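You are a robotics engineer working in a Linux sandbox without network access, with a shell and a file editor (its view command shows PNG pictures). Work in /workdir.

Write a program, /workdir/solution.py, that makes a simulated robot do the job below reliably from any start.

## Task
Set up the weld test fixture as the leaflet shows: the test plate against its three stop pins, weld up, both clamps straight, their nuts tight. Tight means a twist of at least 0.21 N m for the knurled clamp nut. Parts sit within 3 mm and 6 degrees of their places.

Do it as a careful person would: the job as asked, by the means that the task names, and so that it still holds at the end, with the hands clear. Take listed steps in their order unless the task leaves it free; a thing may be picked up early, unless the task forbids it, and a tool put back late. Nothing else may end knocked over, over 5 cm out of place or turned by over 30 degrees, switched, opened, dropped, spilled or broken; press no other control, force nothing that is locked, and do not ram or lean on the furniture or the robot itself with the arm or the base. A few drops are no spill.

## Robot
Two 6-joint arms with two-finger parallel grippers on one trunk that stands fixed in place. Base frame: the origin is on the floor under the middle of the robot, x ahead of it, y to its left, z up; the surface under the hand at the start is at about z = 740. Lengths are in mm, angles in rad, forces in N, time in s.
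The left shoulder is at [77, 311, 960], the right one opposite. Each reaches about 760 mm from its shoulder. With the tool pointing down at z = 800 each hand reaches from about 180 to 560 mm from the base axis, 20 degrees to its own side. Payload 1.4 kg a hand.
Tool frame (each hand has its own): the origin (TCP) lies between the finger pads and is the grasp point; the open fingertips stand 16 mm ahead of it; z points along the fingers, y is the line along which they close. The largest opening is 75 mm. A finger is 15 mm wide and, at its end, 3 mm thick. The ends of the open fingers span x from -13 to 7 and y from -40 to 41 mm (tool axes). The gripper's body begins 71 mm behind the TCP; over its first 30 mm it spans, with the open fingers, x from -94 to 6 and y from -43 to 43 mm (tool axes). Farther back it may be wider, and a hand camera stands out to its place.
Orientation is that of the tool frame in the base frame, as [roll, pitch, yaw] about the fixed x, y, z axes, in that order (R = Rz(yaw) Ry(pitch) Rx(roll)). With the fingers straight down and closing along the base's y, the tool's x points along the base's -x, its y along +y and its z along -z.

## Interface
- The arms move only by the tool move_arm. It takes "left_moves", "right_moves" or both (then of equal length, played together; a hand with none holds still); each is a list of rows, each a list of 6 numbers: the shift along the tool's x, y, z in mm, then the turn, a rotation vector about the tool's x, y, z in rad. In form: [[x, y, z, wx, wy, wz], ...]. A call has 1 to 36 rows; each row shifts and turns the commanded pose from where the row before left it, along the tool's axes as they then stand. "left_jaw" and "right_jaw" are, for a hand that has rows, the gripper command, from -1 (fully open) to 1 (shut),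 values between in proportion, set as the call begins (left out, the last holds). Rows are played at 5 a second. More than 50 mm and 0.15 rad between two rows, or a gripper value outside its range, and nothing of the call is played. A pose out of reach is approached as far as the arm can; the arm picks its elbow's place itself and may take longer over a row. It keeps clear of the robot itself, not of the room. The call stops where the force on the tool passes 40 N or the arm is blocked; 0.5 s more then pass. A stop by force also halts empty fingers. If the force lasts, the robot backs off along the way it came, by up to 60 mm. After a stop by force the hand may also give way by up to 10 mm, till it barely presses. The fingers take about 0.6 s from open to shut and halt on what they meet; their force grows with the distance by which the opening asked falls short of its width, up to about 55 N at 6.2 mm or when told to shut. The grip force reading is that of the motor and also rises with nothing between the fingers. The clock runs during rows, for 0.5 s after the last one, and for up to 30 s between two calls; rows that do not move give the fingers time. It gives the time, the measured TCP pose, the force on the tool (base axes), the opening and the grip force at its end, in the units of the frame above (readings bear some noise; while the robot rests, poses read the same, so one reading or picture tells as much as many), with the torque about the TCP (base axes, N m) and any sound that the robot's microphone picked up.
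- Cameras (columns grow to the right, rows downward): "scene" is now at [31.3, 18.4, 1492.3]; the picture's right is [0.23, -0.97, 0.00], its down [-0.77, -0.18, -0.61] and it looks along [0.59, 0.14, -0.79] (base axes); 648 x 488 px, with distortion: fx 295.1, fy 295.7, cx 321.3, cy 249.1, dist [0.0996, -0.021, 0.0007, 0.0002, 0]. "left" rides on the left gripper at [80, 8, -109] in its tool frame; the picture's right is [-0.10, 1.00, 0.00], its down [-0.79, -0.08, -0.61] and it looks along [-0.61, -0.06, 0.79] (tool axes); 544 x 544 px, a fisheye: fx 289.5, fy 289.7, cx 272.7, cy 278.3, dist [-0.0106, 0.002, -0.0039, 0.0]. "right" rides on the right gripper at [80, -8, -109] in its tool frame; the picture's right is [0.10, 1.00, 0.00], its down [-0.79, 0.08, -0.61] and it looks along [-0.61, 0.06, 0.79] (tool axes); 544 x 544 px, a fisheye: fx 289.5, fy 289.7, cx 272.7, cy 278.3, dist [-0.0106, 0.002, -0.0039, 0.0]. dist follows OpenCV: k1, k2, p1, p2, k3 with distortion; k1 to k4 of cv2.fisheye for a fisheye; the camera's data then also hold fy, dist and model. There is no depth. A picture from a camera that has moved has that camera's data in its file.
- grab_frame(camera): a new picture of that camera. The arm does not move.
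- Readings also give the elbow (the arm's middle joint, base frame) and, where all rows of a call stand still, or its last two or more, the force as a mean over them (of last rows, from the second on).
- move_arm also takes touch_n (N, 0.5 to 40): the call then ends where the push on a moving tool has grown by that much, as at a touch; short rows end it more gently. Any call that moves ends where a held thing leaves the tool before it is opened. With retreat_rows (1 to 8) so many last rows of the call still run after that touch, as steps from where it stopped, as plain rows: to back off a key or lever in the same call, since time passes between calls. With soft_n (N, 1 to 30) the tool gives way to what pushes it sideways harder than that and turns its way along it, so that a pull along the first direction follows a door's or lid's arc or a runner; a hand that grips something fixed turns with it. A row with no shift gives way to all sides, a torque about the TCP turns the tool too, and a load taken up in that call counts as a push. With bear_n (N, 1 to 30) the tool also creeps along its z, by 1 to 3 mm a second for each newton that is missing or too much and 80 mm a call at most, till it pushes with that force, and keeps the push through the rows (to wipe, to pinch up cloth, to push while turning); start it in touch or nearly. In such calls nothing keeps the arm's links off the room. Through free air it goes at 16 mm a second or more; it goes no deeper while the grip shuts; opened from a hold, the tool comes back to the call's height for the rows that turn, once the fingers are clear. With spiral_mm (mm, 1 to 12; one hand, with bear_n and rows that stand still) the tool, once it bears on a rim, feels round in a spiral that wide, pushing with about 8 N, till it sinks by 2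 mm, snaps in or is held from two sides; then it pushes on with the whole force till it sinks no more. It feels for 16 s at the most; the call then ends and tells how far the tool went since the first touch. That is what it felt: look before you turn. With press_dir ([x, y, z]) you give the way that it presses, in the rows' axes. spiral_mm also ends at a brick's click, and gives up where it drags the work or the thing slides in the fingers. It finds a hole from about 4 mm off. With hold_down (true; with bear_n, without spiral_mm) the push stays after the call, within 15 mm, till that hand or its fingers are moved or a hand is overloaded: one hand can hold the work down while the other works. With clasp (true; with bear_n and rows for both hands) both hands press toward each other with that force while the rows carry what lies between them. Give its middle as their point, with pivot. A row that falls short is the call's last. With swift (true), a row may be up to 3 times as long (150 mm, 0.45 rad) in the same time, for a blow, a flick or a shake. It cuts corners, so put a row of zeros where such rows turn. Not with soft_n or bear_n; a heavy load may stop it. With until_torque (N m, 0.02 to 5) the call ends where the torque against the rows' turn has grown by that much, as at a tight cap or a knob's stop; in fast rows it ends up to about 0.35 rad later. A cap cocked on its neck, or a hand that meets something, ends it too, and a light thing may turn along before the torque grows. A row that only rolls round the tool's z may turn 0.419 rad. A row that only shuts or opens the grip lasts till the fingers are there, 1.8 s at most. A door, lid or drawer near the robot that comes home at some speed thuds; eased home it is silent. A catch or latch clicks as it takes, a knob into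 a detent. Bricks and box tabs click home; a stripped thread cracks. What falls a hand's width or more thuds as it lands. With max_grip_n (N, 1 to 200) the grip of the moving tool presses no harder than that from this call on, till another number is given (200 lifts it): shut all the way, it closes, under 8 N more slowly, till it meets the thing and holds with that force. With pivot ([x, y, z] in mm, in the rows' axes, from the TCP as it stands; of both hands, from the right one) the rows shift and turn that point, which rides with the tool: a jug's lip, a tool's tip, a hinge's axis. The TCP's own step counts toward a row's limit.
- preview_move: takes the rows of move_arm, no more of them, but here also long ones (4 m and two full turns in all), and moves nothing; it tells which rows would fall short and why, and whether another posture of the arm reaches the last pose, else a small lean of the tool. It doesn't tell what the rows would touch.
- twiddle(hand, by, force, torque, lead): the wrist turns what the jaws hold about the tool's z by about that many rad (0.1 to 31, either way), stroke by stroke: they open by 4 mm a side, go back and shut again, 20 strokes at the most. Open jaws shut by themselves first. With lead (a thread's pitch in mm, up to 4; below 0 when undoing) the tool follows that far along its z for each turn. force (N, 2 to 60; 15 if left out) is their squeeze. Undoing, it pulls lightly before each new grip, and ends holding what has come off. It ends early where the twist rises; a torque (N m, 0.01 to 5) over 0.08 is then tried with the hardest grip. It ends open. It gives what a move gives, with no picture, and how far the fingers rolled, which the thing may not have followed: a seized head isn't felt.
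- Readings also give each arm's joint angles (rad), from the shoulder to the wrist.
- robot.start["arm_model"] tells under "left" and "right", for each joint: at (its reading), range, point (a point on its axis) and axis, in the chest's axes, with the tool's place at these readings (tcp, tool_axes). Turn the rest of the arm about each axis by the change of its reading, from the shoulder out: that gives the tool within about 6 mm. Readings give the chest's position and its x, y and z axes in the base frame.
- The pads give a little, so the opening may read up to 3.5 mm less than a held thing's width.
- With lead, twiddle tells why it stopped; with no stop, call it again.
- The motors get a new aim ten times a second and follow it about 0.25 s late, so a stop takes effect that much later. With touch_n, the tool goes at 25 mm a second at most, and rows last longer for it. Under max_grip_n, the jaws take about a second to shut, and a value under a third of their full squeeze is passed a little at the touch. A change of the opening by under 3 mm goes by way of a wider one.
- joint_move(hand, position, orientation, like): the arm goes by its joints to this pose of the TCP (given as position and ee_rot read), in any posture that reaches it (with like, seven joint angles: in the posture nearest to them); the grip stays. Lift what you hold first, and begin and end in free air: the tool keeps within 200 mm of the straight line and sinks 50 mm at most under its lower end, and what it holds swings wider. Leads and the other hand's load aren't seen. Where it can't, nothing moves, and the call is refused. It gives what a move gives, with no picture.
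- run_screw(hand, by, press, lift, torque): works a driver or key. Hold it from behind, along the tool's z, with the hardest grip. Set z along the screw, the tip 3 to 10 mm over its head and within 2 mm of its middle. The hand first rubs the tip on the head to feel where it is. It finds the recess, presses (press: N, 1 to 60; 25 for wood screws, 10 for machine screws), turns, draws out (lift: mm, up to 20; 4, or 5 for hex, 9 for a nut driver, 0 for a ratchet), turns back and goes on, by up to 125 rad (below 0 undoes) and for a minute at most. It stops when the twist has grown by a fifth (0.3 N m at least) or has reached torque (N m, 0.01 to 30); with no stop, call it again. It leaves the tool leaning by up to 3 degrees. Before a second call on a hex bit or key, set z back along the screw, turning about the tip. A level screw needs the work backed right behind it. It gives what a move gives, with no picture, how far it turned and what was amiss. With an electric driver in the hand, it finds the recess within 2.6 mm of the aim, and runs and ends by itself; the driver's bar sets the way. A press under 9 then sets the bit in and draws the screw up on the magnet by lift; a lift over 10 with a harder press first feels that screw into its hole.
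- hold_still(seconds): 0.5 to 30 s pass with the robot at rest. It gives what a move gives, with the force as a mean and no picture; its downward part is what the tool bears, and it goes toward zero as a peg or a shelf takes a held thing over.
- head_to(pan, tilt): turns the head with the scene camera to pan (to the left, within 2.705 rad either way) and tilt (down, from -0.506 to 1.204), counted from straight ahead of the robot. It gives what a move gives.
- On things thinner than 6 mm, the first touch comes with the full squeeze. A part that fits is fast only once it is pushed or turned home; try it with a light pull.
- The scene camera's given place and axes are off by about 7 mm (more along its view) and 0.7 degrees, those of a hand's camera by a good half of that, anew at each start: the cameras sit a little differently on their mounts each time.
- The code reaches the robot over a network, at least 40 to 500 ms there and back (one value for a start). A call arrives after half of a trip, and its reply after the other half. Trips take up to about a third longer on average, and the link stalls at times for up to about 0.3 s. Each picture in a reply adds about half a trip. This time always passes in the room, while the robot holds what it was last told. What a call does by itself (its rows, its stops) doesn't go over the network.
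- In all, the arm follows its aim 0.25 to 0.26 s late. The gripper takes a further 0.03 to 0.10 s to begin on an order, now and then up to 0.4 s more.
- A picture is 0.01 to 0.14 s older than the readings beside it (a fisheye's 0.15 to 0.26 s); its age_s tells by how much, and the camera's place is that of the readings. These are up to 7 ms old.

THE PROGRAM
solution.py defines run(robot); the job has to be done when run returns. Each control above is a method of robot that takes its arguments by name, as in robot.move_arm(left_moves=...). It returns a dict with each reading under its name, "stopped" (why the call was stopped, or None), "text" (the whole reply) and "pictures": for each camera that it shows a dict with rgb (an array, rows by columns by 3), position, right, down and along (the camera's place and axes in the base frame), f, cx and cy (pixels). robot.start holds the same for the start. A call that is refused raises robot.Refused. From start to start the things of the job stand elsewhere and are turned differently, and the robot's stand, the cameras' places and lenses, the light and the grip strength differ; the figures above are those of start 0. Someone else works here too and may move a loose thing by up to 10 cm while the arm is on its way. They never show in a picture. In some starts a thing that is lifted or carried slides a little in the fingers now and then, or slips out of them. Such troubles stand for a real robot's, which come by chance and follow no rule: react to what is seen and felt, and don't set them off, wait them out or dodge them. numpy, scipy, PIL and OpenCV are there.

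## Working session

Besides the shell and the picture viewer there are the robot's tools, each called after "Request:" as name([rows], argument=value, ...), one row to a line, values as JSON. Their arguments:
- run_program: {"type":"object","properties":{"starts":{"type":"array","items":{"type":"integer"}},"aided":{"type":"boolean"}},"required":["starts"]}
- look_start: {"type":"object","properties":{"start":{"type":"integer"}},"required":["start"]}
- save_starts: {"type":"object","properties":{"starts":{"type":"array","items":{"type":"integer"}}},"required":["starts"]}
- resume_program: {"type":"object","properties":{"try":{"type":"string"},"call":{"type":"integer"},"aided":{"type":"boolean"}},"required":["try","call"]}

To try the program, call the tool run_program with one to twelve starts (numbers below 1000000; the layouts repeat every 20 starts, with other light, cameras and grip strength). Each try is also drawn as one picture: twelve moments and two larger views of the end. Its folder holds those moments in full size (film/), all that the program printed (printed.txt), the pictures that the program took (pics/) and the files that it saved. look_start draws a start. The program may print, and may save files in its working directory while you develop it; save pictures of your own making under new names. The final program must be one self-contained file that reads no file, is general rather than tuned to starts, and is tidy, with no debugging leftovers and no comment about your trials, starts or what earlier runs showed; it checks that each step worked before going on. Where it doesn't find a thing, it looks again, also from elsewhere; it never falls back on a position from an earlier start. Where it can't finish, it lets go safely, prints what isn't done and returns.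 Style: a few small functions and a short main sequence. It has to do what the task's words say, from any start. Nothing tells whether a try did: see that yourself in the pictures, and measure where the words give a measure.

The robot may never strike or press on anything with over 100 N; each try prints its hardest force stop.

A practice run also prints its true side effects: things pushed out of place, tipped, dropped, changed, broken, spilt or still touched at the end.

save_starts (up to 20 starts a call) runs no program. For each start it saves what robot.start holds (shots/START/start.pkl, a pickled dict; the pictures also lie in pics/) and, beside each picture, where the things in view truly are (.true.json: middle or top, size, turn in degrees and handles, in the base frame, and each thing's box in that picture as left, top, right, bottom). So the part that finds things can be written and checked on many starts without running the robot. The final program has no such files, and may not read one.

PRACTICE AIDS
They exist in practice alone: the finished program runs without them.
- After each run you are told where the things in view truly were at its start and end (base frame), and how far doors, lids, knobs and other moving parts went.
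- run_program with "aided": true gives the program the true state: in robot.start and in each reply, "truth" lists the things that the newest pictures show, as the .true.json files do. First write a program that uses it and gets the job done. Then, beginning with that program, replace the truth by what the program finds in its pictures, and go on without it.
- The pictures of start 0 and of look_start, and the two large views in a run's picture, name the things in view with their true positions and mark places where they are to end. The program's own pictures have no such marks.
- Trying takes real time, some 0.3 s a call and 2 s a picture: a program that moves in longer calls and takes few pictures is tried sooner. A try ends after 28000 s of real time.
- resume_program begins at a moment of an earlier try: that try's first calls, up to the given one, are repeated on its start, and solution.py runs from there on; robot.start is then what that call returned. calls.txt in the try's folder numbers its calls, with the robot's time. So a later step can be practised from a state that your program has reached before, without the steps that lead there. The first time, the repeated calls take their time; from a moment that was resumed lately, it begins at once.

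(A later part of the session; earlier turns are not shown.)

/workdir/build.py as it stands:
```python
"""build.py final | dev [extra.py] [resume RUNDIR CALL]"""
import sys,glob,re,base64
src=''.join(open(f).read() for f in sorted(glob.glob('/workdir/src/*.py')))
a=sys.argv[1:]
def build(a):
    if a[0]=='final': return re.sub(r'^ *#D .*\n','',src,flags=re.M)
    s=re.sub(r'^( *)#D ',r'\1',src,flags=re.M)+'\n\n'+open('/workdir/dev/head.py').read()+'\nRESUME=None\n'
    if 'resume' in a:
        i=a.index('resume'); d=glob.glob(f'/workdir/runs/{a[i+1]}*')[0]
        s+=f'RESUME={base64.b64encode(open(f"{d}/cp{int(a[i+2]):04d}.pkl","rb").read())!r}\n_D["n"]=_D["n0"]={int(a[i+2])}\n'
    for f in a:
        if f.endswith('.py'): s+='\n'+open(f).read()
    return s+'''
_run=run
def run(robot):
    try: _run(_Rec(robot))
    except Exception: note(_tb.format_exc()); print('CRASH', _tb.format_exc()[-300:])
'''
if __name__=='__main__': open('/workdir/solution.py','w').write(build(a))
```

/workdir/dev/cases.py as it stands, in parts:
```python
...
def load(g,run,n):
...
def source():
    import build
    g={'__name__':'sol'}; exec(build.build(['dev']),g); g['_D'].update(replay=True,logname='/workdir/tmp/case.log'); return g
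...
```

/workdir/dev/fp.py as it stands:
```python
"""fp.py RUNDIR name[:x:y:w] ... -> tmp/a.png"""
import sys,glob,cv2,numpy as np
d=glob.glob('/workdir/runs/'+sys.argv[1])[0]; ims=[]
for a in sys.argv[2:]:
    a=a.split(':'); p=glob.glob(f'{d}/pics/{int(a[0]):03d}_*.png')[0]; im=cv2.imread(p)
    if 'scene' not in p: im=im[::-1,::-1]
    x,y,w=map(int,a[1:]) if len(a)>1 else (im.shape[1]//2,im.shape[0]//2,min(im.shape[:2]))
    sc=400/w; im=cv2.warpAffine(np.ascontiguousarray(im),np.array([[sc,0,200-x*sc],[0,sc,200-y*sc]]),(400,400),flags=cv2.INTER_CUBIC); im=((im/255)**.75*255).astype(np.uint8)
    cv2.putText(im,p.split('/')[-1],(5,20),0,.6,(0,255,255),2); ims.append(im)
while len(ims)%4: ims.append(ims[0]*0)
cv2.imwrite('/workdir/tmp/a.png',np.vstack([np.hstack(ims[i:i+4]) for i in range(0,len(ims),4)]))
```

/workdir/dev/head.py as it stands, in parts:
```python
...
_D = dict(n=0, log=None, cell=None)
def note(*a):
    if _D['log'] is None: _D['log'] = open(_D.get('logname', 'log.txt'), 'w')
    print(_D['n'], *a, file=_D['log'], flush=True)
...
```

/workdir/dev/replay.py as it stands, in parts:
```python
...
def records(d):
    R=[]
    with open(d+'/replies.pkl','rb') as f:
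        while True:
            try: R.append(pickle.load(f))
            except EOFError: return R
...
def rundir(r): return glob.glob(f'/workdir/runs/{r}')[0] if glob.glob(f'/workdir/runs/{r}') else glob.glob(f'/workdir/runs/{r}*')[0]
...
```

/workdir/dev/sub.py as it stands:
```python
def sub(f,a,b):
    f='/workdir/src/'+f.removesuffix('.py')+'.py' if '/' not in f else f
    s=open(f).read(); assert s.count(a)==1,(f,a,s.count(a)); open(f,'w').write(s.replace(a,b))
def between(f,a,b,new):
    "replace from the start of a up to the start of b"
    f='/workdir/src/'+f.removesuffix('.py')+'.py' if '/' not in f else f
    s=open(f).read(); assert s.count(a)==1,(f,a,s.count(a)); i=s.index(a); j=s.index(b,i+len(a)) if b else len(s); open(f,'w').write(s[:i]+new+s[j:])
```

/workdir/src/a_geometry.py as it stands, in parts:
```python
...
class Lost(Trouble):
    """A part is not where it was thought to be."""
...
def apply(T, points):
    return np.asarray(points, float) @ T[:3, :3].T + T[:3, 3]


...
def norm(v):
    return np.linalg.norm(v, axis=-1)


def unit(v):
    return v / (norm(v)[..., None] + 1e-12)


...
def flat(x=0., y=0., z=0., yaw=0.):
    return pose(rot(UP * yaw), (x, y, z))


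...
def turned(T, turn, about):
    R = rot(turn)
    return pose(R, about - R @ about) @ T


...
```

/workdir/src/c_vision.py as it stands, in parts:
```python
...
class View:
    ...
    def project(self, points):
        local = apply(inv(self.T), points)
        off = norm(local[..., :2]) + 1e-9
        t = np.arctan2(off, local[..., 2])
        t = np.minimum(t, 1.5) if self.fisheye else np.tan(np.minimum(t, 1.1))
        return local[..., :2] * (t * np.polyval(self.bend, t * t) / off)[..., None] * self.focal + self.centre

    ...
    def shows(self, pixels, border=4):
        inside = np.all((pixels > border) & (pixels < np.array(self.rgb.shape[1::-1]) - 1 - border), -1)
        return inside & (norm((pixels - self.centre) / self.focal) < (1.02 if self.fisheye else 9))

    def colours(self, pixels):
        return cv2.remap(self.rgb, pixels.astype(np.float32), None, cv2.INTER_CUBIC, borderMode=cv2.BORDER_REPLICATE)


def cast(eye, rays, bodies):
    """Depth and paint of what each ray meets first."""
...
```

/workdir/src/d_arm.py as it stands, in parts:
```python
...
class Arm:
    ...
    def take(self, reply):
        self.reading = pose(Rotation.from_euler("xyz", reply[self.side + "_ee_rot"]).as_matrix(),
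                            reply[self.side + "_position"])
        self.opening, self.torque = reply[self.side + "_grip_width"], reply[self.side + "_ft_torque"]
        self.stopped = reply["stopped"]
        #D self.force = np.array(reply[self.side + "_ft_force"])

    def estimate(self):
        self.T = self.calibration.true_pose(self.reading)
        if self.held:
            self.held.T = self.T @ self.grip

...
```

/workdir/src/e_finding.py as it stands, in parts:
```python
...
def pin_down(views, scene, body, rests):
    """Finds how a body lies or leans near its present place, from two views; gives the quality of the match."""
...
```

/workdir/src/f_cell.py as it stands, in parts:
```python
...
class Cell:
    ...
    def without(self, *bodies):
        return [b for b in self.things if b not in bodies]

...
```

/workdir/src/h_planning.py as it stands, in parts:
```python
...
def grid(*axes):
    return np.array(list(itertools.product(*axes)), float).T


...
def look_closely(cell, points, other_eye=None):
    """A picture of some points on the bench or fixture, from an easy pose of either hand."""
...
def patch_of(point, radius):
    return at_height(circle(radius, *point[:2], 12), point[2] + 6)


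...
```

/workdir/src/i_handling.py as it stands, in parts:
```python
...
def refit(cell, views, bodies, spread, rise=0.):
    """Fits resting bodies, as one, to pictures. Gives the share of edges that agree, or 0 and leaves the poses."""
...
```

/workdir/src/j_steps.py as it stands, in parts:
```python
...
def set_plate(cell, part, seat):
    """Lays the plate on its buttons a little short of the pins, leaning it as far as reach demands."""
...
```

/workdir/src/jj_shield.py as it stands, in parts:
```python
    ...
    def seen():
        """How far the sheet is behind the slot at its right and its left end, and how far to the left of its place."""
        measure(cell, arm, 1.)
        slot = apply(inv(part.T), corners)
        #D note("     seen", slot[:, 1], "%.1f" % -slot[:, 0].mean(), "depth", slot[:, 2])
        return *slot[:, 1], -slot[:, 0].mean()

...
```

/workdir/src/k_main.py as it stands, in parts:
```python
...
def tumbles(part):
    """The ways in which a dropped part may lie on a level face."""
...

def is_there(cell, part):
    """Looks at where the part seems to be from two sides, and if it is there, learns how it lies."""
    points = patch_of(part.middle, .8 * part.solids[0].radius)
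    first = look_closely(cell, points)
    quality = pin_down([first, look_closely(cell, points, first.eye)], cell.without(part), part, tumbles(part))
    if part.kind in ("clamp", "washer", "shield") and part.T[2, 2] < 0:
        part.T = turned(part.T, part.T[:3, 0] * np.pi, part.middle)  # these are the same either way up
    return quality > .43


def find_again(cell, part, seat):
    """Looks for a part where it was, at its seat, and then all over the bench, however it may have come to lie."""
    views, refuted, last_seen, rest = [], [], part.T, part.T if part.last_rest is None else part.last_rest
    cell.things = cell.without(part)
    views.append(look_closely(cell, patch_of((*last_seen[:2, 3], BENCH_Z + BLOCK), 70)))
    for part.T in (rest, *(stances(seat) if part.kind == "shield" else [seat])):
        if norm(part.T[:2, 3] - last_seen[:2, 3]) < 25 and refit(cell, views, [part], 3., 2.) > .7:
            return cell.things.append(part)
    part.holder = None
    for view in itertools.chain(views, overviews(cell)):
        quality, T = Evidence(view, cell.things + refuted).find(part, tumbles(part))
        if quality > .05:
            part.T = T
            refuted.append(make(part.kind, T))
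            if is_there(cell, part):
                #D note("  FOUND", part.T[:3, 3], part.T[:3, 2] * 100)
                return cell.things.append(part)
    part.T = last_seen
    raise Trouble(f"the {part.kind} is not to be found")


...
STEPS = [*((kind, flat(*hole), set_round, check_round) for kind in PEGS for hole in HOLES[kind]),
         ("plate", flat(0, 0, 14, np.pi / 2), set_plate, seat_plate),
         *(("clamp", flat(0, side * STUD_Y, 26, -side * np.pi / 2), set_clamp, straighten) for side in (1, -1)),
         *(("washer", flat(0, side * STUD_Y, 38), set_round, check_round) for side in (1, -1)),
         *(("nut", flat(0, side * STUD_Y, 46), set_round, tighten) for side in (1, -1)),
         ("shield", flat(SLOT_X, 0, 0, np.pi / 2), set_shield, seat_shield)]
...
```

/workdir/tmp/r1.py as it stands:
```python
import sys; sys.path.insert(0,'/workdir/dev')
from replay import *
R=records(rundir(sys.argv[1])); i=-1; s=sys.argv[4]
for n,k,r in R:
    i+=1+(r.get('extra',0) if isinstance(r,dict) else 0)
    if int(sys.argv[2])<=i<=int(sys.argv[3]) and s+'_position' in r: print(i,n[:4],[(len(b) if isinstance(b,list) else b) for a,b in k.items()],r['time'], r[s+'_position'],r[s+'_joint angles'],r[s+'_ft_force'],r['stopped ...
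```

View /workdir/tmp/a.png

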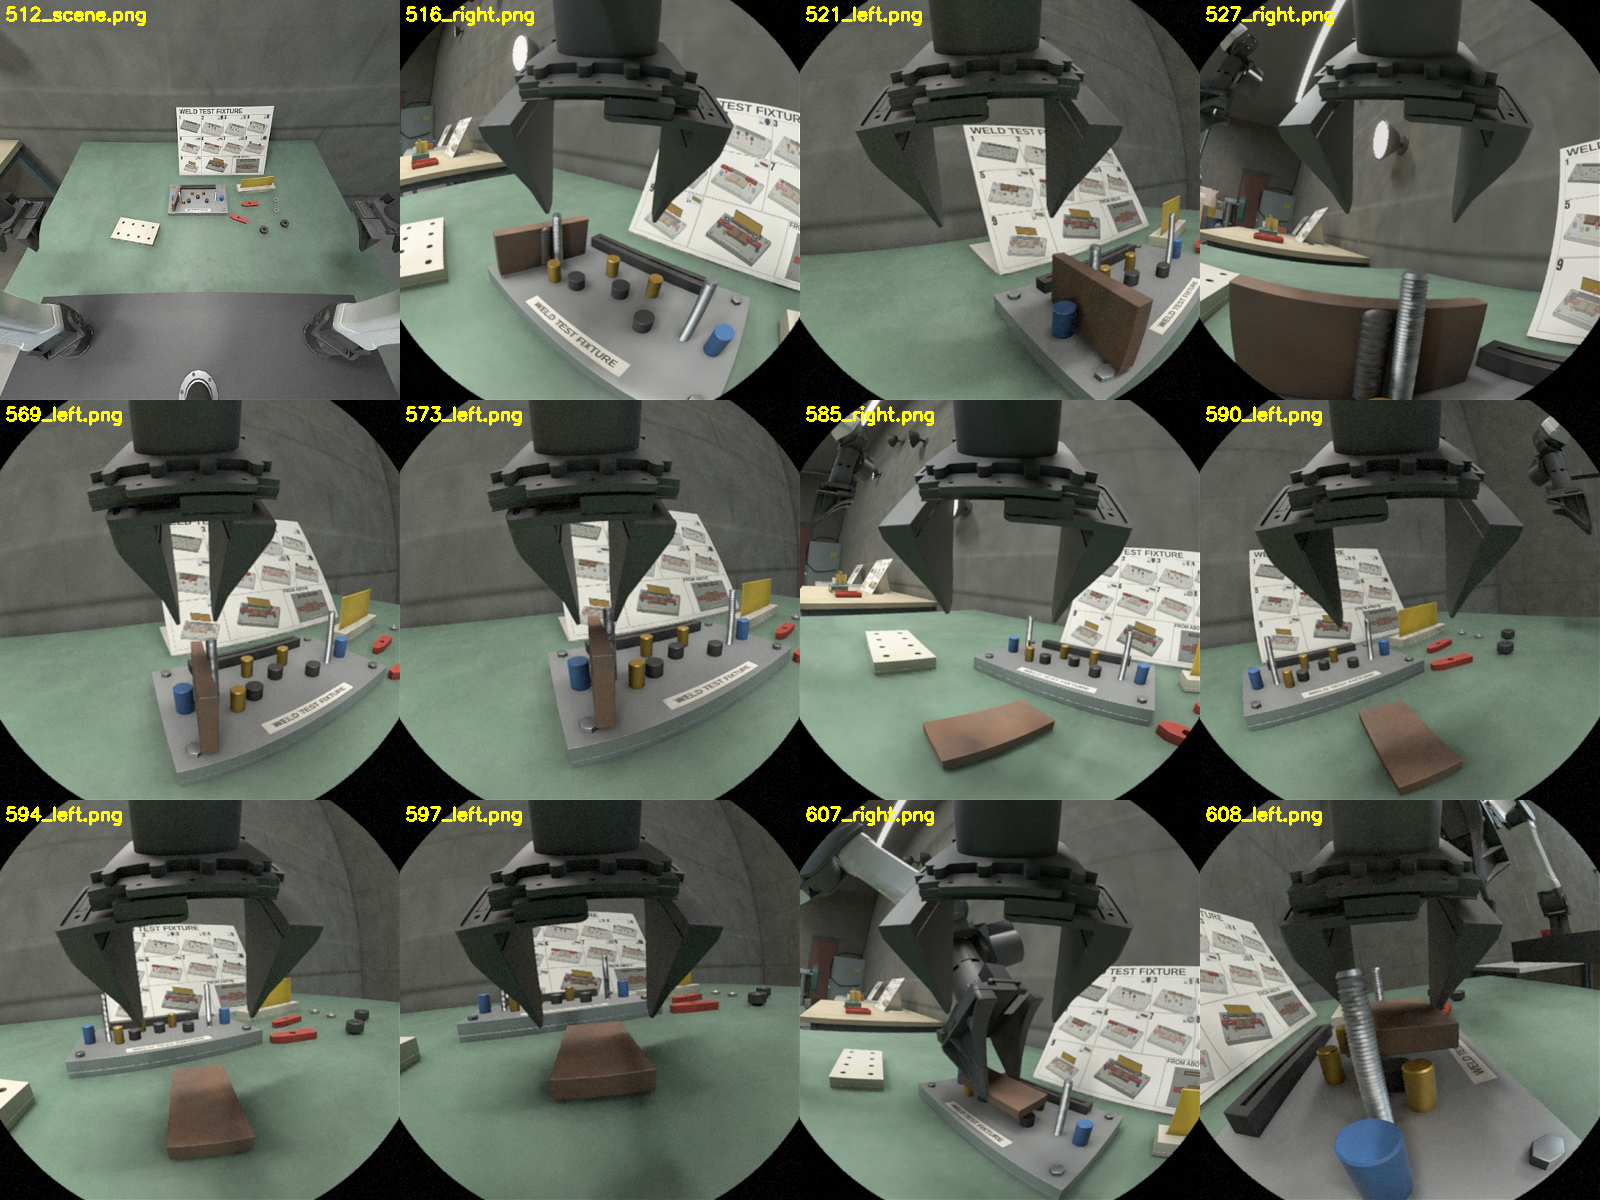

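```bash
cd /workdir && sed -n 1,60p src/c_vision.py; cat > tmp/w1.py <<'EOF'
import sys; sys.path.insert(0,'/workdir/dev')
from cases import *
g=source(); globals().update({k:v for k,v in g.items() if k[0]!='_' and k not in('load','source','overlay')})
np.set_printoptions(precision=2)
for run in sorted(os.listdir('/workdir/tmp/cases')):
    run=run[:-4]; C=pickle.load(open(f'/workdir/tmp/cases/{run}.pkl','rb')); k=0
    for n in list(C)[::3]:
        if 'scene' in C[n]['path'] or not any(a=='plate' for a,b in C[n]['things']) or not os.path.exists(C[n]['path']): continue
        cell,v=load(g,run,n); p=next(b for b in cell.things if b.kind=='plate')
        if norm(v.eye-p.middle)>300: continue
        xs=(-40,-30,-20,-12,0,12,20,30,40)
        def pts(): return apply(p.T,[(x,y,12+2*(x==0)) for x in xs for y in range(-20,21,4)])
        if v.shows(v.project(pts())).mean()<.9: continue
        if not refit(cell,[v],[p],3.)>.55: continue
        P=pts(); px=v.project(P); seen=v.shows(px)&(cast(v.eye,unit(P-v.eye),cell.things+v.hands)[0]>norm(P-v.eye)-6)
        if seen.mean()<.7: continue
        c=np.log(cv2.remap(v.rgb,px[None].astype(np.float32),None,cv2.INTER_LINEAR)[0]+8); r=np.where(seen,c[:,0]-c[:,2],np.nan).reshape(len(xs),-1)
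        print(run,n,'d %.0f elev %.2f'%(norm(v.eye-p.middle),unit(v.eye-p.middle)[2]),np.nanmedian(r,1)); k+=1
        if k>4: break
EOF
export OMP_NUM_THREADS=1 OPENBLAS_NUM_THREADS=1; timeout 300 python3 -W ignore tmp/w1.py
```

```text
# ---------------------------------------------------------------- fitting shapes to pictures

class View:
    """One picture with its lens and the camera's pose T."""

    def __init__(self, picture):
        self.rgb = picture["rgb"].astype(np.float32)
        self.focal = np.array([picture["f"], picture.get("fy", picture["f"])])
        self.centre = np.array([picture["cx"], picture["cy"]])
        self.fisheye = picture.get("model") == "fisheye"
        dist = list(picture.get("dist", [0] * 5))
        self.bend = (dist if self.fisheye else [dist[0], dist[1], dist[4]])[::-1] + [1]
        axes = np.array([picture["right"], picture["down"], picture["along"]]).T
        self.T = pose(rot(rotvec(axes)), picture["position"])
        self.hands, self.anchored = [], False

    @property
    def eye(self):
        return self.T[:3, 3]

    def project(self, points):
        local = apply(inv(self.T), points)
        off = norm(local[..., :2]) + 1e-9
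        t = np.arctan2(off, local[..., 2])
        t = np.minimum(t, 1.5) if self.fisheye else np.tan(np.minimum(t, 1.1))
        return local[..., :2] * (t * np.polyval(self.bend, t * t) / off)[..., None] * self.focal + self.centre

    def rays(self, pixels):
        bent = (np.asarray(pixels, float) - self.centre) / self.focal
        t = norm(bent)
        for _ in range(6):
            t = norm(bent) / np.polyval(self.bend, t * t)
        t = (t if self.fisheye else np.arctan(t))[..., None]
        return np.concatenate([unit(bent) * np.sin(t), np.cos(t)], -1) @ self.T[:3, :3].T

    def shows(self, pixels, border=4):
        inside = np.all((pixels > border) & (pixels < np.array(self.rgb.shape[1::-1]) - 1 - border), -1)
        return inside & (norm((pixels - self.centre) / self.focal) < (1.02 if self.fisheye else 9))

    def colours(self, pixels):
        return cv2.remap(self.rgb, pixels.astype(np.float32), None, cv2.INTER_CUBIC, borderMode=cv2.BORDER_REPLICATE)


def cast(eye, rays, bodies):
    """Depth and paint of what each ray meets first."""
    depth, paint = np.full(len(rays), np.inf), np.full(len(rays), PAINT["bench"])
    for body in bodies:
        local_eye, local_rays = apply(inv(body.T), eye), rays @ body.T[:3, :3]
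        for solid in body.solids + body.patches:
            reach, face = solid.hit(local_eye, local_rays, body.T[2, :3], 1.5 * (body.kind == "hand"))
            paint = np.where(reach < depth, face, paint)
            depth = np.minimum(depth, reach)
    return depth, paint


class Edges:
    """The visible edge points of some bodies, and how edge-like the picture is across each."""
    STEP = .5

    def __init__(self, view, bodies, scene, span):
010_start1 321 d 174 elev 0.66 [0.37 0.42 0.41 0.4  0.09 0.36 0.38 0.37 0.32]
010_start1 354 d 174 elev 0.68 [0.39 0.42 0.41 0.41 0.09 0.37 0.4  0.33 0.3 ]
010_start1 390 d 145 elev 0.51 [0.39 0.4  0.42 0.42 0.11 0.39 0.44 0.38 0.33]
010_start15 219 d 261 elev 0.19 [0.33 0.34 0.33 0.29 0.02 0.27 0.31 0.29 0.24]
010_start15 229 d 262 elev 0.25 [0.32 0.37 0.35 0.35 0.02 0.3  0.31 0.31 0.25]
010_start15 316 d 167 elev 0.56 [0.32 0.35 0.37 0.33 0.02 0.3  0.31 0.3  0.24]
010_start15 334 d 147 elev 0.40 [0.3  0.36 0.38 0.35 0.07 0.26 0.34 0.29 0.25]
010_start19 199 d 294 elev 0.29 [0.44 0.48 0.46 0.4  0.14 0.42 0.43 0.43 0.37]
010_start19 209 d 295 elev 0.31 [0.46 0.46 0.47 0.42 0.16 0.42 0.44 0.39 0.36]
010_start19 324 d 140 elev 0.32 [0.41 0.46 0.46 0.5  0.16 0.2  0.42 0.39 0.36]
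010_start19 416 d 166 elev 0.66 [0.45 0.48 0.45 0.44 0.15 0.43 0.47 0.41 0.34]
010_start19 431 d 135 elev 0.37 [0.42 0.47 0.45 0.51 0.19  nan 0.37 0.37 0.32]
010_start3 295 d 161 elev 0.54 [0.38 0.4  0.4  0.4  0.07 0.35 0.37 0.34 0.29]
010_start4 292 d 302 elev 0.18 [0.44 0.44 0.46 0.42 0.13 0.31 0.38 0.38 0.34]
010_start4 310 d 291 elev 0.60 [0.44 0.48 0.49 0.48 0.12 0.42 0.45 0.4  0.35]
010_start4 429 d 146 elev 0.39 [0.45 0.46 0.43 0.43 0.16 0.28 0.36 0.39 0.34]
010_start4 442 d 184 elev 0.31 [0.33 0.36 0.34 0.41 0.11 0.45 0.47 0.46 0.44]
010_start4 491 d 144 elev 0.76 [0.39 0.45 0.5  0.47 0.19 0.51 0.54 0.56 0.52]
010_start7 361 d 275 elev 0.44 [0.41 0.46 0.44 0.45 0.11 0.37 0.41 0.39 0.34]
010_start7 379 d 197 elev 0.32 [0.42 0.44 0.43 0.43 0.1  0.35 0.42 0.39 0.33]
010_start7 393 d 220 elev 0.18 [0.38 0.4  0.41 0.36 0.14  nan 0.34 0.35 0.3 ]
010_start7 410 d 271 elev 0.40 [0.4  0.41 0.41 0.39 0.1  0.3  0.39 0.35 0.28]
010_start7 478 d 216 elev 0.60 [0.41 0.45 0.45 0.45 0.1  0.39 0.41 0.38 0.32]
```

```bash
cd /workdir && python3 - <<'EOF'
import sys; sys.path.insert(0,'dev')
from sub import *
between('k_main','def is_there(','def find_again(','''def weld_shows(view, scene, T):
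    """How clearly a grey weld crosses the rust of a plate at T: below 0 if that face is plain, 0 if it is not in view."""
    points = apply(T, grid((0, -20, 20), range(-20, 21, 4), [13]).T)
    pixels, sight = view.project(points), points - view.eye
    seen = (cast(view.eye, unit(sight), scene + view.hands)[0] > norm(sight)) & (unit(sight) @ T[:3, 2] < -.12)
    redness = np.log(view.colours(pixels.reshape(3, -1, 2)).clip(0) + 8) @ (1, 0, -1)
    return (redness[1:].mean(0) - redness[0] - .17) @ (seen & view.shows(pixels)).reshape(3, -1).all(0)


def is_there(cell, part):
    """Looks at where the part seems to be from two sides, and if it is there, learns how it lies."""
    points, scene = patch_of(part.middle, .8 * part.solids[0].radius), cell.without(part)
    views = [look_closely(cell, points)]
    views.append(look_closely(cell, points, views[0].eye))
    quality = pin_down(views, scene, part, tumbles(part))
    both_ways = part.T, turned(part.T, part.T[:3, 0] * np.pi, part.middle)
    if part.kind == "plate":
        #D note("  weld", [[round(weld_shows(view, scene, T), 2) for view in views] for T in both_ways], part.T[:3, 2])
        part.T = max(both_ways, key=lambda T: .2 * T[2, 2] + sum(weld_shows(view, scene, T) for view in views))
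    elif part.kind in ("clamp", "washer", "shield"):  # these are the same either way up
        part.T = max(both_ways, key=lambda T: T[2, 2])
    return quality > .43


''')
EOF
cat > tmp/lost_plate.py <<'EOF'
def _first(cell, part, seat):
    if _D.get('again'): return set_plate(cell, part, seat)
    _D['again'] = True; _D['n'] = AT
    for arm in cell.arms:
        arm.take(cell.robot.start); arm.command = arm.reading; arm.free_moves = 0; arm.stopped = None; arm.estimate()
    part.last_rest, part.T = part.T, flat(590, 90, 815)
    raise Lost(part)
STEPS[8:] = [(*STEPS[8][:2], _first, STEPS[8][3])]
AT = 399
EOF
python3 build.py dev tmp/lost_plate.py resume 027_start134 311; paste <(grep grab_frame runs/026_start134/calls.txt | tail -50) <(ls runs/026_start134/pics/*.png | sed 's/.*\///' | tail -50) | sed -n 12,24p
```

```text
506 942.3 s grab_frame	558_left.png
511 959.7 s grab_frame	563_right.png
517 988.8 s grab_frame	569_left.png
520 991.5 s grab_frame	573_left.png
532 1022.5 s grab_frame	585_right.png
537 1038.6 s grab_frame	590_left.png
540 1053.2 s grab_frame	594_left.png
543 1056.2 s grab_frame	597_left.png
553 1077.0 s grab_frame	607_right.png
554 1077.2 s grab_frame	608_left.png
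558 1081.8 s grab_frame	612_right.png
559 1082.0 s grab_frame	613_left.png
565 1090.6 s grab_frame	619_left.png
```

Request:
resume_program(try="026_start134", call=399)

```text
start 134: the program ran to its end; ended at 966 s after 157 calls; force stops 1, the hardest at 45 N; side effects: none; picture: runs/037_start134/film.png
truly, at the start (base frame, mm): rest button middle [404.0, 318.0, 763.0], turned -101.0 degrees; rest button middle [396.0, 276.0, 763.0], turned -101.0 degrees; rest button middle [387.0, 235.0, 763.0], turned -101.0 degrees; stop pin middle [379.0, 194.0, 767.0], turned -101.0 degrees; stop pin middle [453.0, 308.0, 767.0], turned -101.0 degrees; stop pin middle [445.0, 267.0, 767.0], turned -101.0 degrees; heel post middle [436.0, 225.0, 769.0], turned -101.0 degrees; heel post middle [428.0, 184.0, 769.0], turned -101.0 degrees; welded test plate middle [645.0, 221.0, 747.0], turned -63.0 degrees; strap clamp middle [477.0, -175.0, 746.0], turned -113.0 degrees; thick washer middle [575.0, -354.0, 744.0], turned -61.0 degrees; strap clamp middle [554.0, -235.0, 746.0], turned -85.0 degrees; thick washer middle [519.0, -343.0, 744.0], turned -97.0 degrees; spark shield middle [642.0, -272.0, 785.0], turned -84.0 degrees; knurled clamp nut middle [420.0, -269.0, 750.0], turned -10.0 degrees; knurled clamp nut middle [449.0, -359.0, 750.0], turned 22.0 degrees
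truly, at the end (base frame, mm): rest button middle [557.0, 40.0, 763.0], turned -111.0 degrees; rest button middle [557.0, -40.0, 763.0], turned -126.0 degrees; stop pin middle [547.0, 63.0, 767.0], turned -108.0 degrees; stop pin middle [599.0, 26.0, 768.0], turned -91.0 degrees; heel post middle [566.0, 106.0, 769.0], turned -144.0 degrees; heel post middle [566.0, -106.0, 769.0], turned -102.0 degrees; welded test plate middle [567.0, 0.0, 783.0], turned -91.0 degrees; strap clamp middle [477.0, -175.0, 746.0], turned -113.0 degrees; thick washer middle [575.0, -354.0, 744.0], turned -61.0 degrees; strap clamp middle [554.0, -235.0, 746.0], turned -85.0 degrees; thick washer middle [519.0, -343.0, 744.0], turned -97.0 degrees; spark shield middle [642.0, -272.0, 785.0], turned -84.0 degrees; knurled clamp nut middle [420.0, -269.0, 750.0], turned -10.0 degrees; knurled clamp nut middle [449.0, -359.0, 750.0], turned 22.0 degrees; pin rack middle [416.0, 251.0, 751.0], turned -101.0 degrees
Trying again: the plate is not where it was.
Trying again: the left arm was stopped on its way.
The fixture is set up.
```

```bash
cd /workdir && grep -v "  look\|watch\|short" runs/037_start134/log.txt | head -60 | cut -c1-200
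```

```text
311 STEP plate [ 0.  0. 14.]
399 TROUBLE the plate is not where it was ['do_step', '_first']
401   presence [('shield', '0.54'), ('rack', '0.86'), ('clamp', '0.71'), ('clamp', '0.69'), ('nut', '0.48'), ('nut', '0.42'), ('washer', '0.32'), ('washer', '0.29')]
402   travel left [586.1  91.3 869.2] top 991 merit 8.0
405   find plate [('0.54', array([571.,  98.]))]
405   travel left [567.   94.1 869.2] top 869 merit 10.0
408   travel right [564.2  87.3 867.8] top 987 merit 10.0
408   travel left [260. 460. 990.] top 990 merit 8.0
414   pin down plate 1.07 [567.3  92.9 788.9] [-20.5 -97.8  -3.5]
414   weld [[np.float64(0.0), np.float64(0.0)], [np.float64(-1.08), np.float64(0.0)]] [-0.2 -1.  -0. ]
414   FOUND [568.6  98.7 789.1] [-20.5 -97.8  -3.5]
414   dislodge square inf rough 0.7 left [552  96 789] h-12 t45 21.746559267510975
415   travel left [546.2  97.3 867.1] top 990 merit 8.0
415   travel right [ 260. -460.  990.] top 990 merit 10.0
420   refit plate 0.82/69 [-4.   1.7  1.6 -0.3  0.6 -0.1] [564.6 100.4 790.7]
420   travel left [542.4  99.1 839.9] top 868 merit 4.0
423   refit plate 0.71/48 [-1.8  0.5  0.4 -0.6 -0.2 -0.3] [562.8 100.9 791.1]
425   at grasp [-0.4  0.6  0.3  0.1  0.1 -0. ] [-0.8  0.3  1.7]
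426   closed [-0.2  0.7  0.3  0.1  0.1  0.1] [-1.   0.2  2.2] 12.1
427   travel left [392.5  21.2 787.2] top 855 merit 0.5
428 STOPPED stopped in row 12 (left hand): the arm was blocked; the commanded pose is now the measured one
428 TROUBLE the left arm was stopped on its way ['do_step', '_first', 'set_plate', 'bring', 'dislodge', 'put_aside', 'travel']
428   travel left [391.9  21.7 782.8] top 830 merit 1.4
430   set down [-0.2 -6.2  0.2 -0.5  0.4  0. ] [-2.3  1.1 -2. ]
432   travel left [260. 460. 990.] top 990 merit 1.6
435   presence [('shield', '0.54'), ('rack', '0.88'), ('clamp', '0.72'), ('clamp', '0.71'), ('nut', '0.48'), ('nut', '0.54'), ('washer', '0.38'), ('washer', '0.42')]
435   travel right [396.7  -2.4 869.2] top 989 merit 10.0
438   find plate [('0.77', array([419.,  -1.]))]
438   travel right [412.8  -5.4 867.8] top 869 merit 10.0
442   travel left [416.5   2.3 869.2] top 978 merit 9.4
442   travel right [ 260. -460.  990.] top 990 merit 10.0
446   pin down plate 1.15 [418.6  -1.4 746.5] [  0.6   0.1 100. ]
446   weld [[np.float64(1.8), np.float64(1.53)], [np.float64(0.0), np.float64(0.0)]] [0. 0. 1.]
446   FOUND [418.5  -1.4 740.5] [  0.6   0.1 100. ]
446   plan plate left take 0.7 on 1.5 direct 2.1 from [419  -1 745] h-8 t48 to [571  -4 782] h-84 t48 True
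446   travel left [411.7  -0.5 823.1] top 869 merit 10.0
449   refit plate 0.80/103 [ 0.9 -0.2 -0.2 -0.2  0.  -0.3] [419.4  -1.7 740.2]
449   travel left [412.5  -0.6 777.4] top 824 merit 4.0
452   refit plate 0.84/96 [ 0.6 -0.3 -0.1  0.2 -0.2  0.4] [420.   -1.9 740.1]
456   at grasp [-0.3 -1.2  1.2 -1.1 -0.3 -0.6] [-2.4 -0.5  0.7]
457   closed [ 0.7  1.5  0.4 -0.5 -0.2 -0.2] [ 0.2 -0.6  0.4] 49.5
458   plate goal [ -4.5  -6.    1.4  -9.4  -0.1 179.8]
458   travel left [571.4   2.5 814.4] top 880 merit 1.6
459   travel right [481.3 -66.8 904.4] top 990 merit 10.0
463   measure plate 1.5 0 0 0.63/96 [ 1.2  2.6  1.5 -0.  -0.1 -0. ]
468   measure plate 0.7 0 0 0.62/81 [-0.1 -1.1 -0.  -0.   0.   0. ]
469   set down [-0.3 -1.5 -0.4 -0.2  0.4  0.1] [-3.4  1.6 -0.6]
475   refit plate 0.76/145 [-0.3 -0.9 -0.   0.  -0.  -0.3] [571.5  -5.  776. ]
475   gaps [5.3 5.  7.1] [-4.8 -6.9 -0.   0.   0.  -0.3]
475   push plate left 7.1 mm cost 0.5 [-10   2  -5] h-18 t45
476   travel left [523.7   3.9 811.3] top 855 merit 4.0
476   travel right [ 260. -460.  990.] top 990 merit 10.0
478   travel right [ 556.4 -112.1  891.8] top 990 merit 10.0
487   pushed [ 6.  -1.7 -2.2 -0.3  0.8 -0.2] [-5.5  1.2  0.7]
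491   refit plate 0.74/141 [-0.1 -7.3  0.  -0.  -0.  -1.7] [576.2  -5.3 776. ]
491   refit plate 0.74/141 [-0.2 -0.2  0.  -0.  -0.  -1.7] [576.2  -5.4 776. ]
491   refit plate 0.72/140 [ 4.6 -0.4 -0.  -0.   0.  -1.3] [576.1  -5.4 776. ]
491   gaps [ 1.  -0.5  7. ] [-0.1 -7.3  0.  -0.  -0.  -1.7]
491   push plate right 9.0 mm cost 1.6 [-4 -8 -6] h49 t54
492   travel right [548.5 -81.3 809.1] top 892 merit 4.0
```

View /workdir/runs/037_start134/film.png

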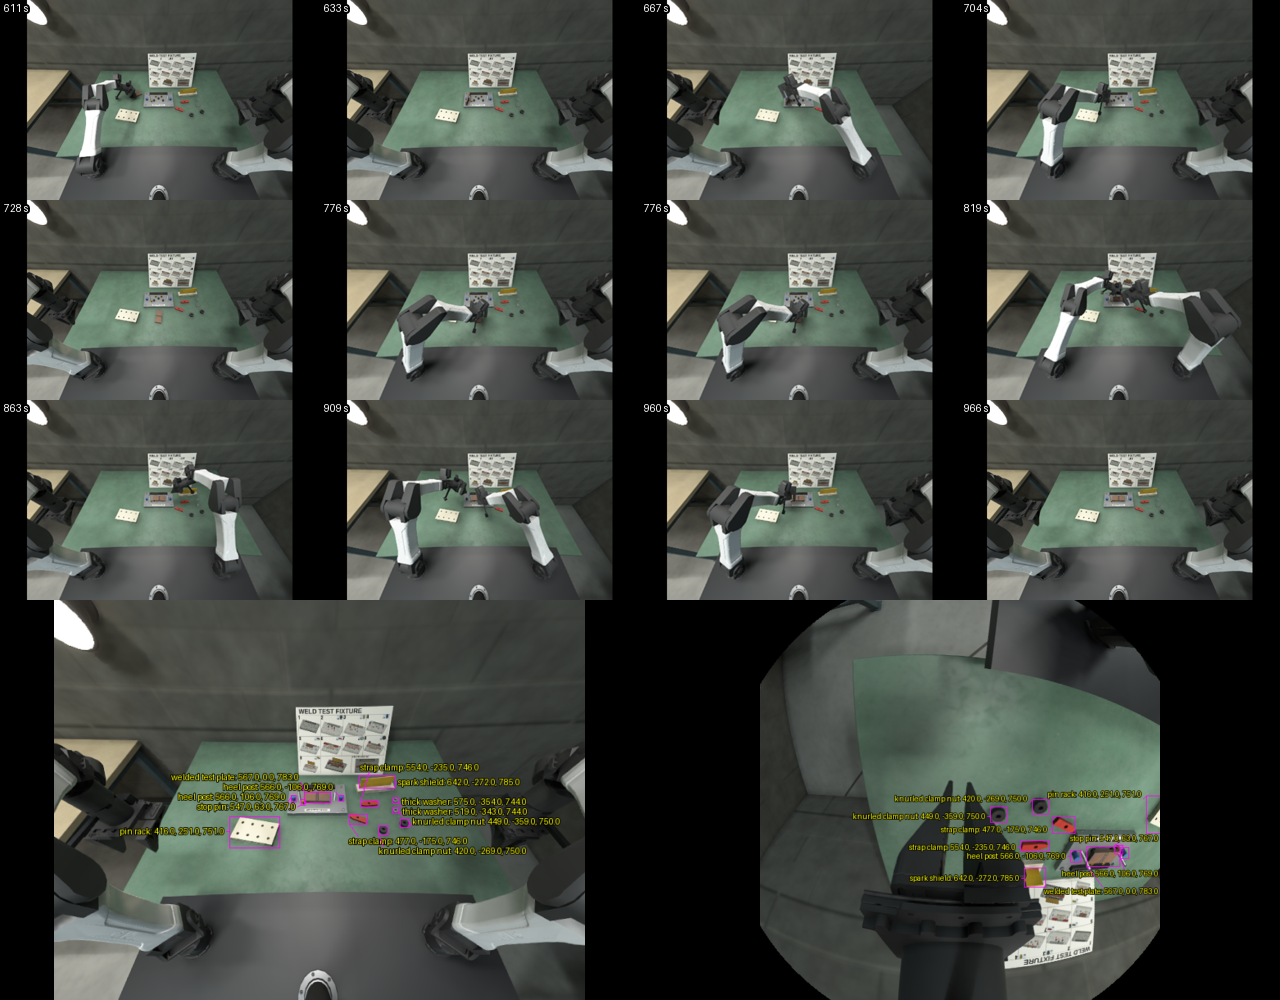

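```bash
cd /workdir && python3 tmp/r1.py 037 25 33 left | cut -c1-250; python3 - <<'EOF'
import sys; sys.path.insert(0,'/workdir/dev')
from replay import *
R=records(rundir('037'))
for n,k,r in R:
    if isinstance(r,dict) and r.get('stopped'): print(np.array(k['left_moves']).round(2)); print(r['text'][:600])
EOF
sed -i 's/^AT = .*/AT = 532/; s/flat(590, 90, 815)/flat(420, 0, 780)/' tmp/lost_plate.py; python3 build.py dev tmp/lost_plate.py resume 027_start134 311
```

```text
25 move [7] 703.8 [536.5, 104.4, 793.6] [0.414, 0.733, 0.0, 1.7, 0.045, 1.686, 0.152] [-0.7, -0.9, 1.5]  []
26 move [2] 704.8 [536.5, 104.0, 789.1] [0.415, 0.744, 0.0, 1.703, 0.033, 1.686, 0.154] [-0.8, 0.3, 1.7]  []
27 move [3, 1.0] 706.2 [536.7, 104.2, 789.1] [0.414, 0.744, 0.0, 1.703, 0.033, 1.688, 0.154] [-1.0, 0.2, 2.2]  []
28 move [8] 708.4 [523.1, 108.3, 806.7] [0.414, 0.689, 0.0, 1.681, 0.173, 1.677, 0.154] [0.9, -1.5, -7.7]  []
29 move [17] 711.3 [489.9, 117.7, 792.3] [0.326, 0.66, 0.0, 1.785, 0.173, 1.388, 0.106] [-3.4, 1.0, -4.9] stopped in row 12 (left hand): the arm was blocked; the commanded pose is now the measured one []
30 move [14] 714.9 [389.3, 17.8, 775.9] [0.339, 0.908, 0.0, 1.922, -0.291, 0.487, 0.496] [-1.6, 1.5, -3.1]  []
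31 move [8] 717.1 [391.3, 17.7, 760.1] [0.337, 0.963, 0.0, 1.897, -0.321, 0.487, 0.494] [-2.3, 1.1, -2.0]  []
32 move [3, 200, 0.43466666666666665] 718.5 [391.8, 17.2, 762.3] [0.335, 0.965, 0.0, 1.895, -0.335, 0.468, 0.49] [-1.7, 0.4, -3.0]  []
33 move [5] 720.0 [392.1, 10.6, 808.2] [0.344, 0.852, 0.0, 1.923, -0.318, 0.422, 0.531] [1.7, -0.2, -2.7]  []
[[-3.50e+00 -1.00e+01 -1.56e+01  8.00e-02  3.00e-02 -0.00e+00]
 [ 9.40e+00 -1.12e+01  2.00e-01  8.00e-02  3.00e-02 -0.00e+00]
 [ 9.30e+00 -1.11e+01  0.00e+00  8.00e-02  3.00e-02 -1.00e-02]
 [ 9.10e+00 -1.09e+01 -2.00e-01  8.00e-02  3.00e-02 -1.00e-02]
 [ 9.10e+00 -1.09e+01 -3.00e-01  8.00e-02  3.00e-02 -1.00e-02]
 [ 9.00e+00 -1.09e+01 -6.00e-01  8.00e-02  3.00e-02 -1.00e-02]
 [ 8.80e+00 -1.09e+01 -7.00e-01  8.00e-02  3.00e-02 -1.00e-02]
 [ 8.60e+00 -1.08e+01 -1.00e+00  8.00e-02  3.00e-02 -1.00e-02]
 [ 8.40e+00 -1.10e+01 -1.20e+00  8.00e-02  3.00e-02 -1.00e-02]
 [ 8.30e+00 -1.09e+01 -1.30e+00  8.00e-02  2.00e-02 -1.00e-02]
 [ 8.00e+00 -1.11e+01 -1.60e+00  8.00e-02  2.00e-02 -1.00e-02]
 [ 7.90e+00 -1.12e+01 -1.80e+00  8.00e-02  2.00e-02 -2.00e-02]
 [ 1.24e+01  1.03e+01  1.09e+01  6.00e-02  1.00e-02 -1.00e-02]
 [ 7.40e+00  1.78e+01  1.20e+01  0.00e+00  0.00e+00  0.00e+00]
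 [ 4.60e+00  1.21e+01  7.20e+00 -0.00e+00  0.00e+00 -0.00e+00]
 [ 2.40e+00  6.40e+00  3.90e+00 -0.00e+00  0.00e+00 -0.00e+00]
 [ 0.00e+00  0.00e+00  0.00e+00  0.00e+00  0.00e+00  0.00e+00]]
time: 711.3
left_position: [489.9, 117.7, 792.3]
left_ee_rot: [-2.899, 0.501, 2.936]
left_ft_force: [-3.4, 1.0, -4.9]
left_ft_torque: [0.03, 0.0, 0.08]
left_grip_width: 11.7
left_grasp_force: 50.5
left_joint angles: [0.326, 0.66, 0.0, 1.785, 0.173, 1.388, 0.106]
left_elbow: [231.9, 242.1, 1169.0]
right_position: [250.0, -455.3, 985.6]
right_ee_rot: [3.103, -0.014, -3.095]
right_ft_force: [-1.5, 1.7, -2.2]
right_ft_torque: [-0.04, -0.01, -0.01]
right_grip_width: 74.5
right_grasp_force: 0.0
right_joint angles: [-0.593, 0.059, 0.0, 1.745, 1.372, 1.548, -0.641]
right_elbow: [90.1, -319.9, 1223.9]
```

Request:
resume_program(try="026_start134", call=532)

```text
start 134: the program ran to its end; ended at 1284 s after 114 calls; force stops 0; side effects: none; picture: runs/038_start134/film.png
truly, at the start (base frame, mm): rest button middle [404.0, 318.0, 763.0], turned -101.0 degrees; rest button middle [396.0, 276.0, 763.0], turned -101.0 degrees; rest button middle [387.0, 235.0, 763.0], turned -101.0 degrees; stop pin middle [379.0, 194.0, 767.0], turned -101.0 degrees; stop pin middle [453.0, 308.0, 767.0], turned -101.0 degrees; stop pin middle [445.0, 267.0, 767.0], turned -101.0 degrees; heel post middle [436.0, 225.0, 769.0], turned -101.0 degrees; heel post middle [428.0, 184.0, 769.0], turned -101.0 degrees; welded test plate middle [645.0, 221.0, 747.0], turned -63.0 degrees; strap clamp middle [477.0, -175.0, 746.0], turned -113.0 degrees; thick washer middle [575.0, -354.0, 744.0], turned -61.0 degrees; strap clamp middle [554.0, -235.0, 746.0], turned -85.0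 degrees; thick washer middle [519.0, -343.0, 744.0], turned -97.0 degrees; spark shield middle [642.0, -272.0, 785.0], turned -84.0 degrees; knurled clamp nut middle [420.0, -269.0, 750.0], turned -10.0 degrees; knurled clamp nut middle [449.0, -359.0, 750.0], turned 22.0 degrees
truly, at the end (base frame, mm): rest button middle [557.0, 40.0, 763.0], turned -111.0 degrees; stop pin middle [547.0, 63.0, 767.0], turned -107.0 degrees; stop pin middle [599.0, 26.0, 768.0], turned -91.0 degrees; stop pin middle [599.0, -26.0, 768.0], turned -126.0 degrees; heel post middle [566.0, 107.0, 769.0], turned -143.0 degrees; heel post middle [566.0, -106.0, 769.0], turned -102.0 degrees; welded test plate middle [568.0, -1.0, 783.0], turned 89.0 degrees; strap clamp middle [477.0, -175.0, 746.0], turned -113.0 degrees; thick washer middle [575.0, -354.0, 744.0], turned -61.0 degrees; strap clamp middle [554.0, -235.0, 746.0], turned -85.0 degrees; thick washer middle [519.0, -343.0, 744.0], turned -97.0 degrees; spark shield middle [642.0, -272.0, 785.0], turned -84.0 degrees; knurled clamp nut middle [420.0, -269.0, 750.0], turned -10.0 degrees; knurled clamp nut middle [449.0, -359.0, 750.0], turned 22.0 degrees; pin rack middle [416.0, 251.0, 751.0], turned -101.0 degrees
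Trying again: the plate is not where it was.
The fixture is set up.
```

```bash
cd /workdir && grep -v "  look\|watch\|short" runs/038_start134/log.txt | head -40 | cut -c1-200; rm -f tmp/a.png; python3 dev/fp.py 038_start134 $(ls runs/038_start134/pics/*.png | sed 's/.*\///; s/_.*//' | awk 'NR>4 && NR<=15') $(ls runs/038_start134/pics/*.png | sed 's/.*\///; s/_.*//' | tail -1)
```

```text
311 STEP plate [ 0.  0. 14.]
532 TROUBLE the plate is not where it was ['do_step', '_first']
532   travel right [ 260. -460.  990.] top 990 merit 10.0
535   presence [('shield', '0.54'), ('rack', '0.87'), ('clamp', '0.73'), ('clamp', '0.71'), ('nut', '0.49'), ('nut', '0.49'), ('washer', '0.40'), ('washer', '0.43')]
535   travel right [416.7  -2.4 869.2] top 989 merit 10.0
538   find plate [('0.37', array([407.,   1.])), ('0.37', array([407.,   1.]))]
538   travel right [400.4  -3.  867.8] top 869 merit 10.0
542   travel left [404.1   4.7 869.2] top 999 merit 8.0
542   travel right [ 260. -460.  990.] top 990 merit 10.0
547   pin down plate 0.73 [405.3  -0.7 749.2] [  0.7   0.1 100. ]
547   weld [[np.float64(-1.74), np.float64(-1.82)], [np.float64(0.0), np.float64(0.0)]] [0. 0. 1.]
547   FOUND [405.3  -0.7 755.2] [  -0.7   -0.1 -100. ]
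547   plan plate right take 2.3 on 6.4 direct inf from [401   0 742] h-17 t51 to [391  10 799] h132 t39 False
547   travel right [393.7   2.7 820. ] top 989 merit 10.0
547   travel left [260. 460. 990.] top 990 merit 8.0
552   refit plate 0.83/47 [ 0.3  0.2 -0.3  0.2 -0.4 -0.4] [405.6  -0.5 754.9]
552   travel right [394.   3. 777.] top 819 merit 4.0
555   refit plate 0.81/37 [0.  0.1 0.2 0.  0.  0.3] [405.7  -0.4 755.2]
559   at grasp [ 1.2 -0.6  2.  -0.2 -0.7 -0.3] [-2.5 -0.2  7.1]
560   closed [ 1.2 -1.2  1.9 -0.5 -0.9 -0.3] [-4.4 -3.6  7. ] 49.9
561   travel right [400.5  -1.7 820.7] top 880 merit 4.0
563   set down [-1.1  0.5  3.   0.3  0.4 -0.4] [-5.2 -4.4  2.4]
565   plan plate right take 1.7 on 1.7 direct 3.3 from [397   3 795] h-48 t42 to [572  -4 781] h88 t48 True
567   travel right [388.2  13.1 867.1] top 920 merit 3.7
571   refit plate 0.93/86 [-1.5 -0.4  0.6 -0.4  0.7 -0.2] [398.5  -0.4 795.6]
571   travel right [386.8  12.8 866.7] top 872 merit 4.0
574   refit plate 0.66/68 [ 0.1  0.1 -0.1  0.1 -0.2  0.1] [398.6  -0.3 795.6]
576   at grasp [-0.9  0.5  1.4  0.2  0.4 -0.1] [-0.4 -0.9  2.3]
577   closed [-0.8  0.1  1.7  0.1  0.2 -0.3] [-2.9 -6.   2. ] 49.5
578   plate goal [-4.5 -6.   0.7  0.  -3.  -0. ]
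578   travel right [570.4 -12.9 813.9] top 920 merit 1.9
579   travel left [479.4  63.6 900.5] top 990 merit 8.0
583   measure plate 1.5 0 0 0.82/114 [-0.5 -0.3  0.4 -0.5  0.3 -0.1]
588   measure plate 0.7 0 0 0.78/105 [-0.1  0.6 -0.2  0.   0.1 -0.1]
589   set down [ 0.2  0.2  0.2 -0.   0.7 -0.6] [6.6 0.8 0.4]
595   refit plate 0.81/149 [ 1.4  0.3 -0.  -0.   0.  -0.4] [573.2  -3.8 776. ]
595   gaps [3.6 3.2 6. ] [-3.1 -5.8 -0.  -0.   0.  -0.4]
595   push plate right 5.4 mm cost 0.6 [-10  -2  -5] h12 t45
596   travel right [525.3  -3.6 811.3] top 855 merit 4.0
596   travel left [260. 460. 990.] top 990 merit 8.0
```

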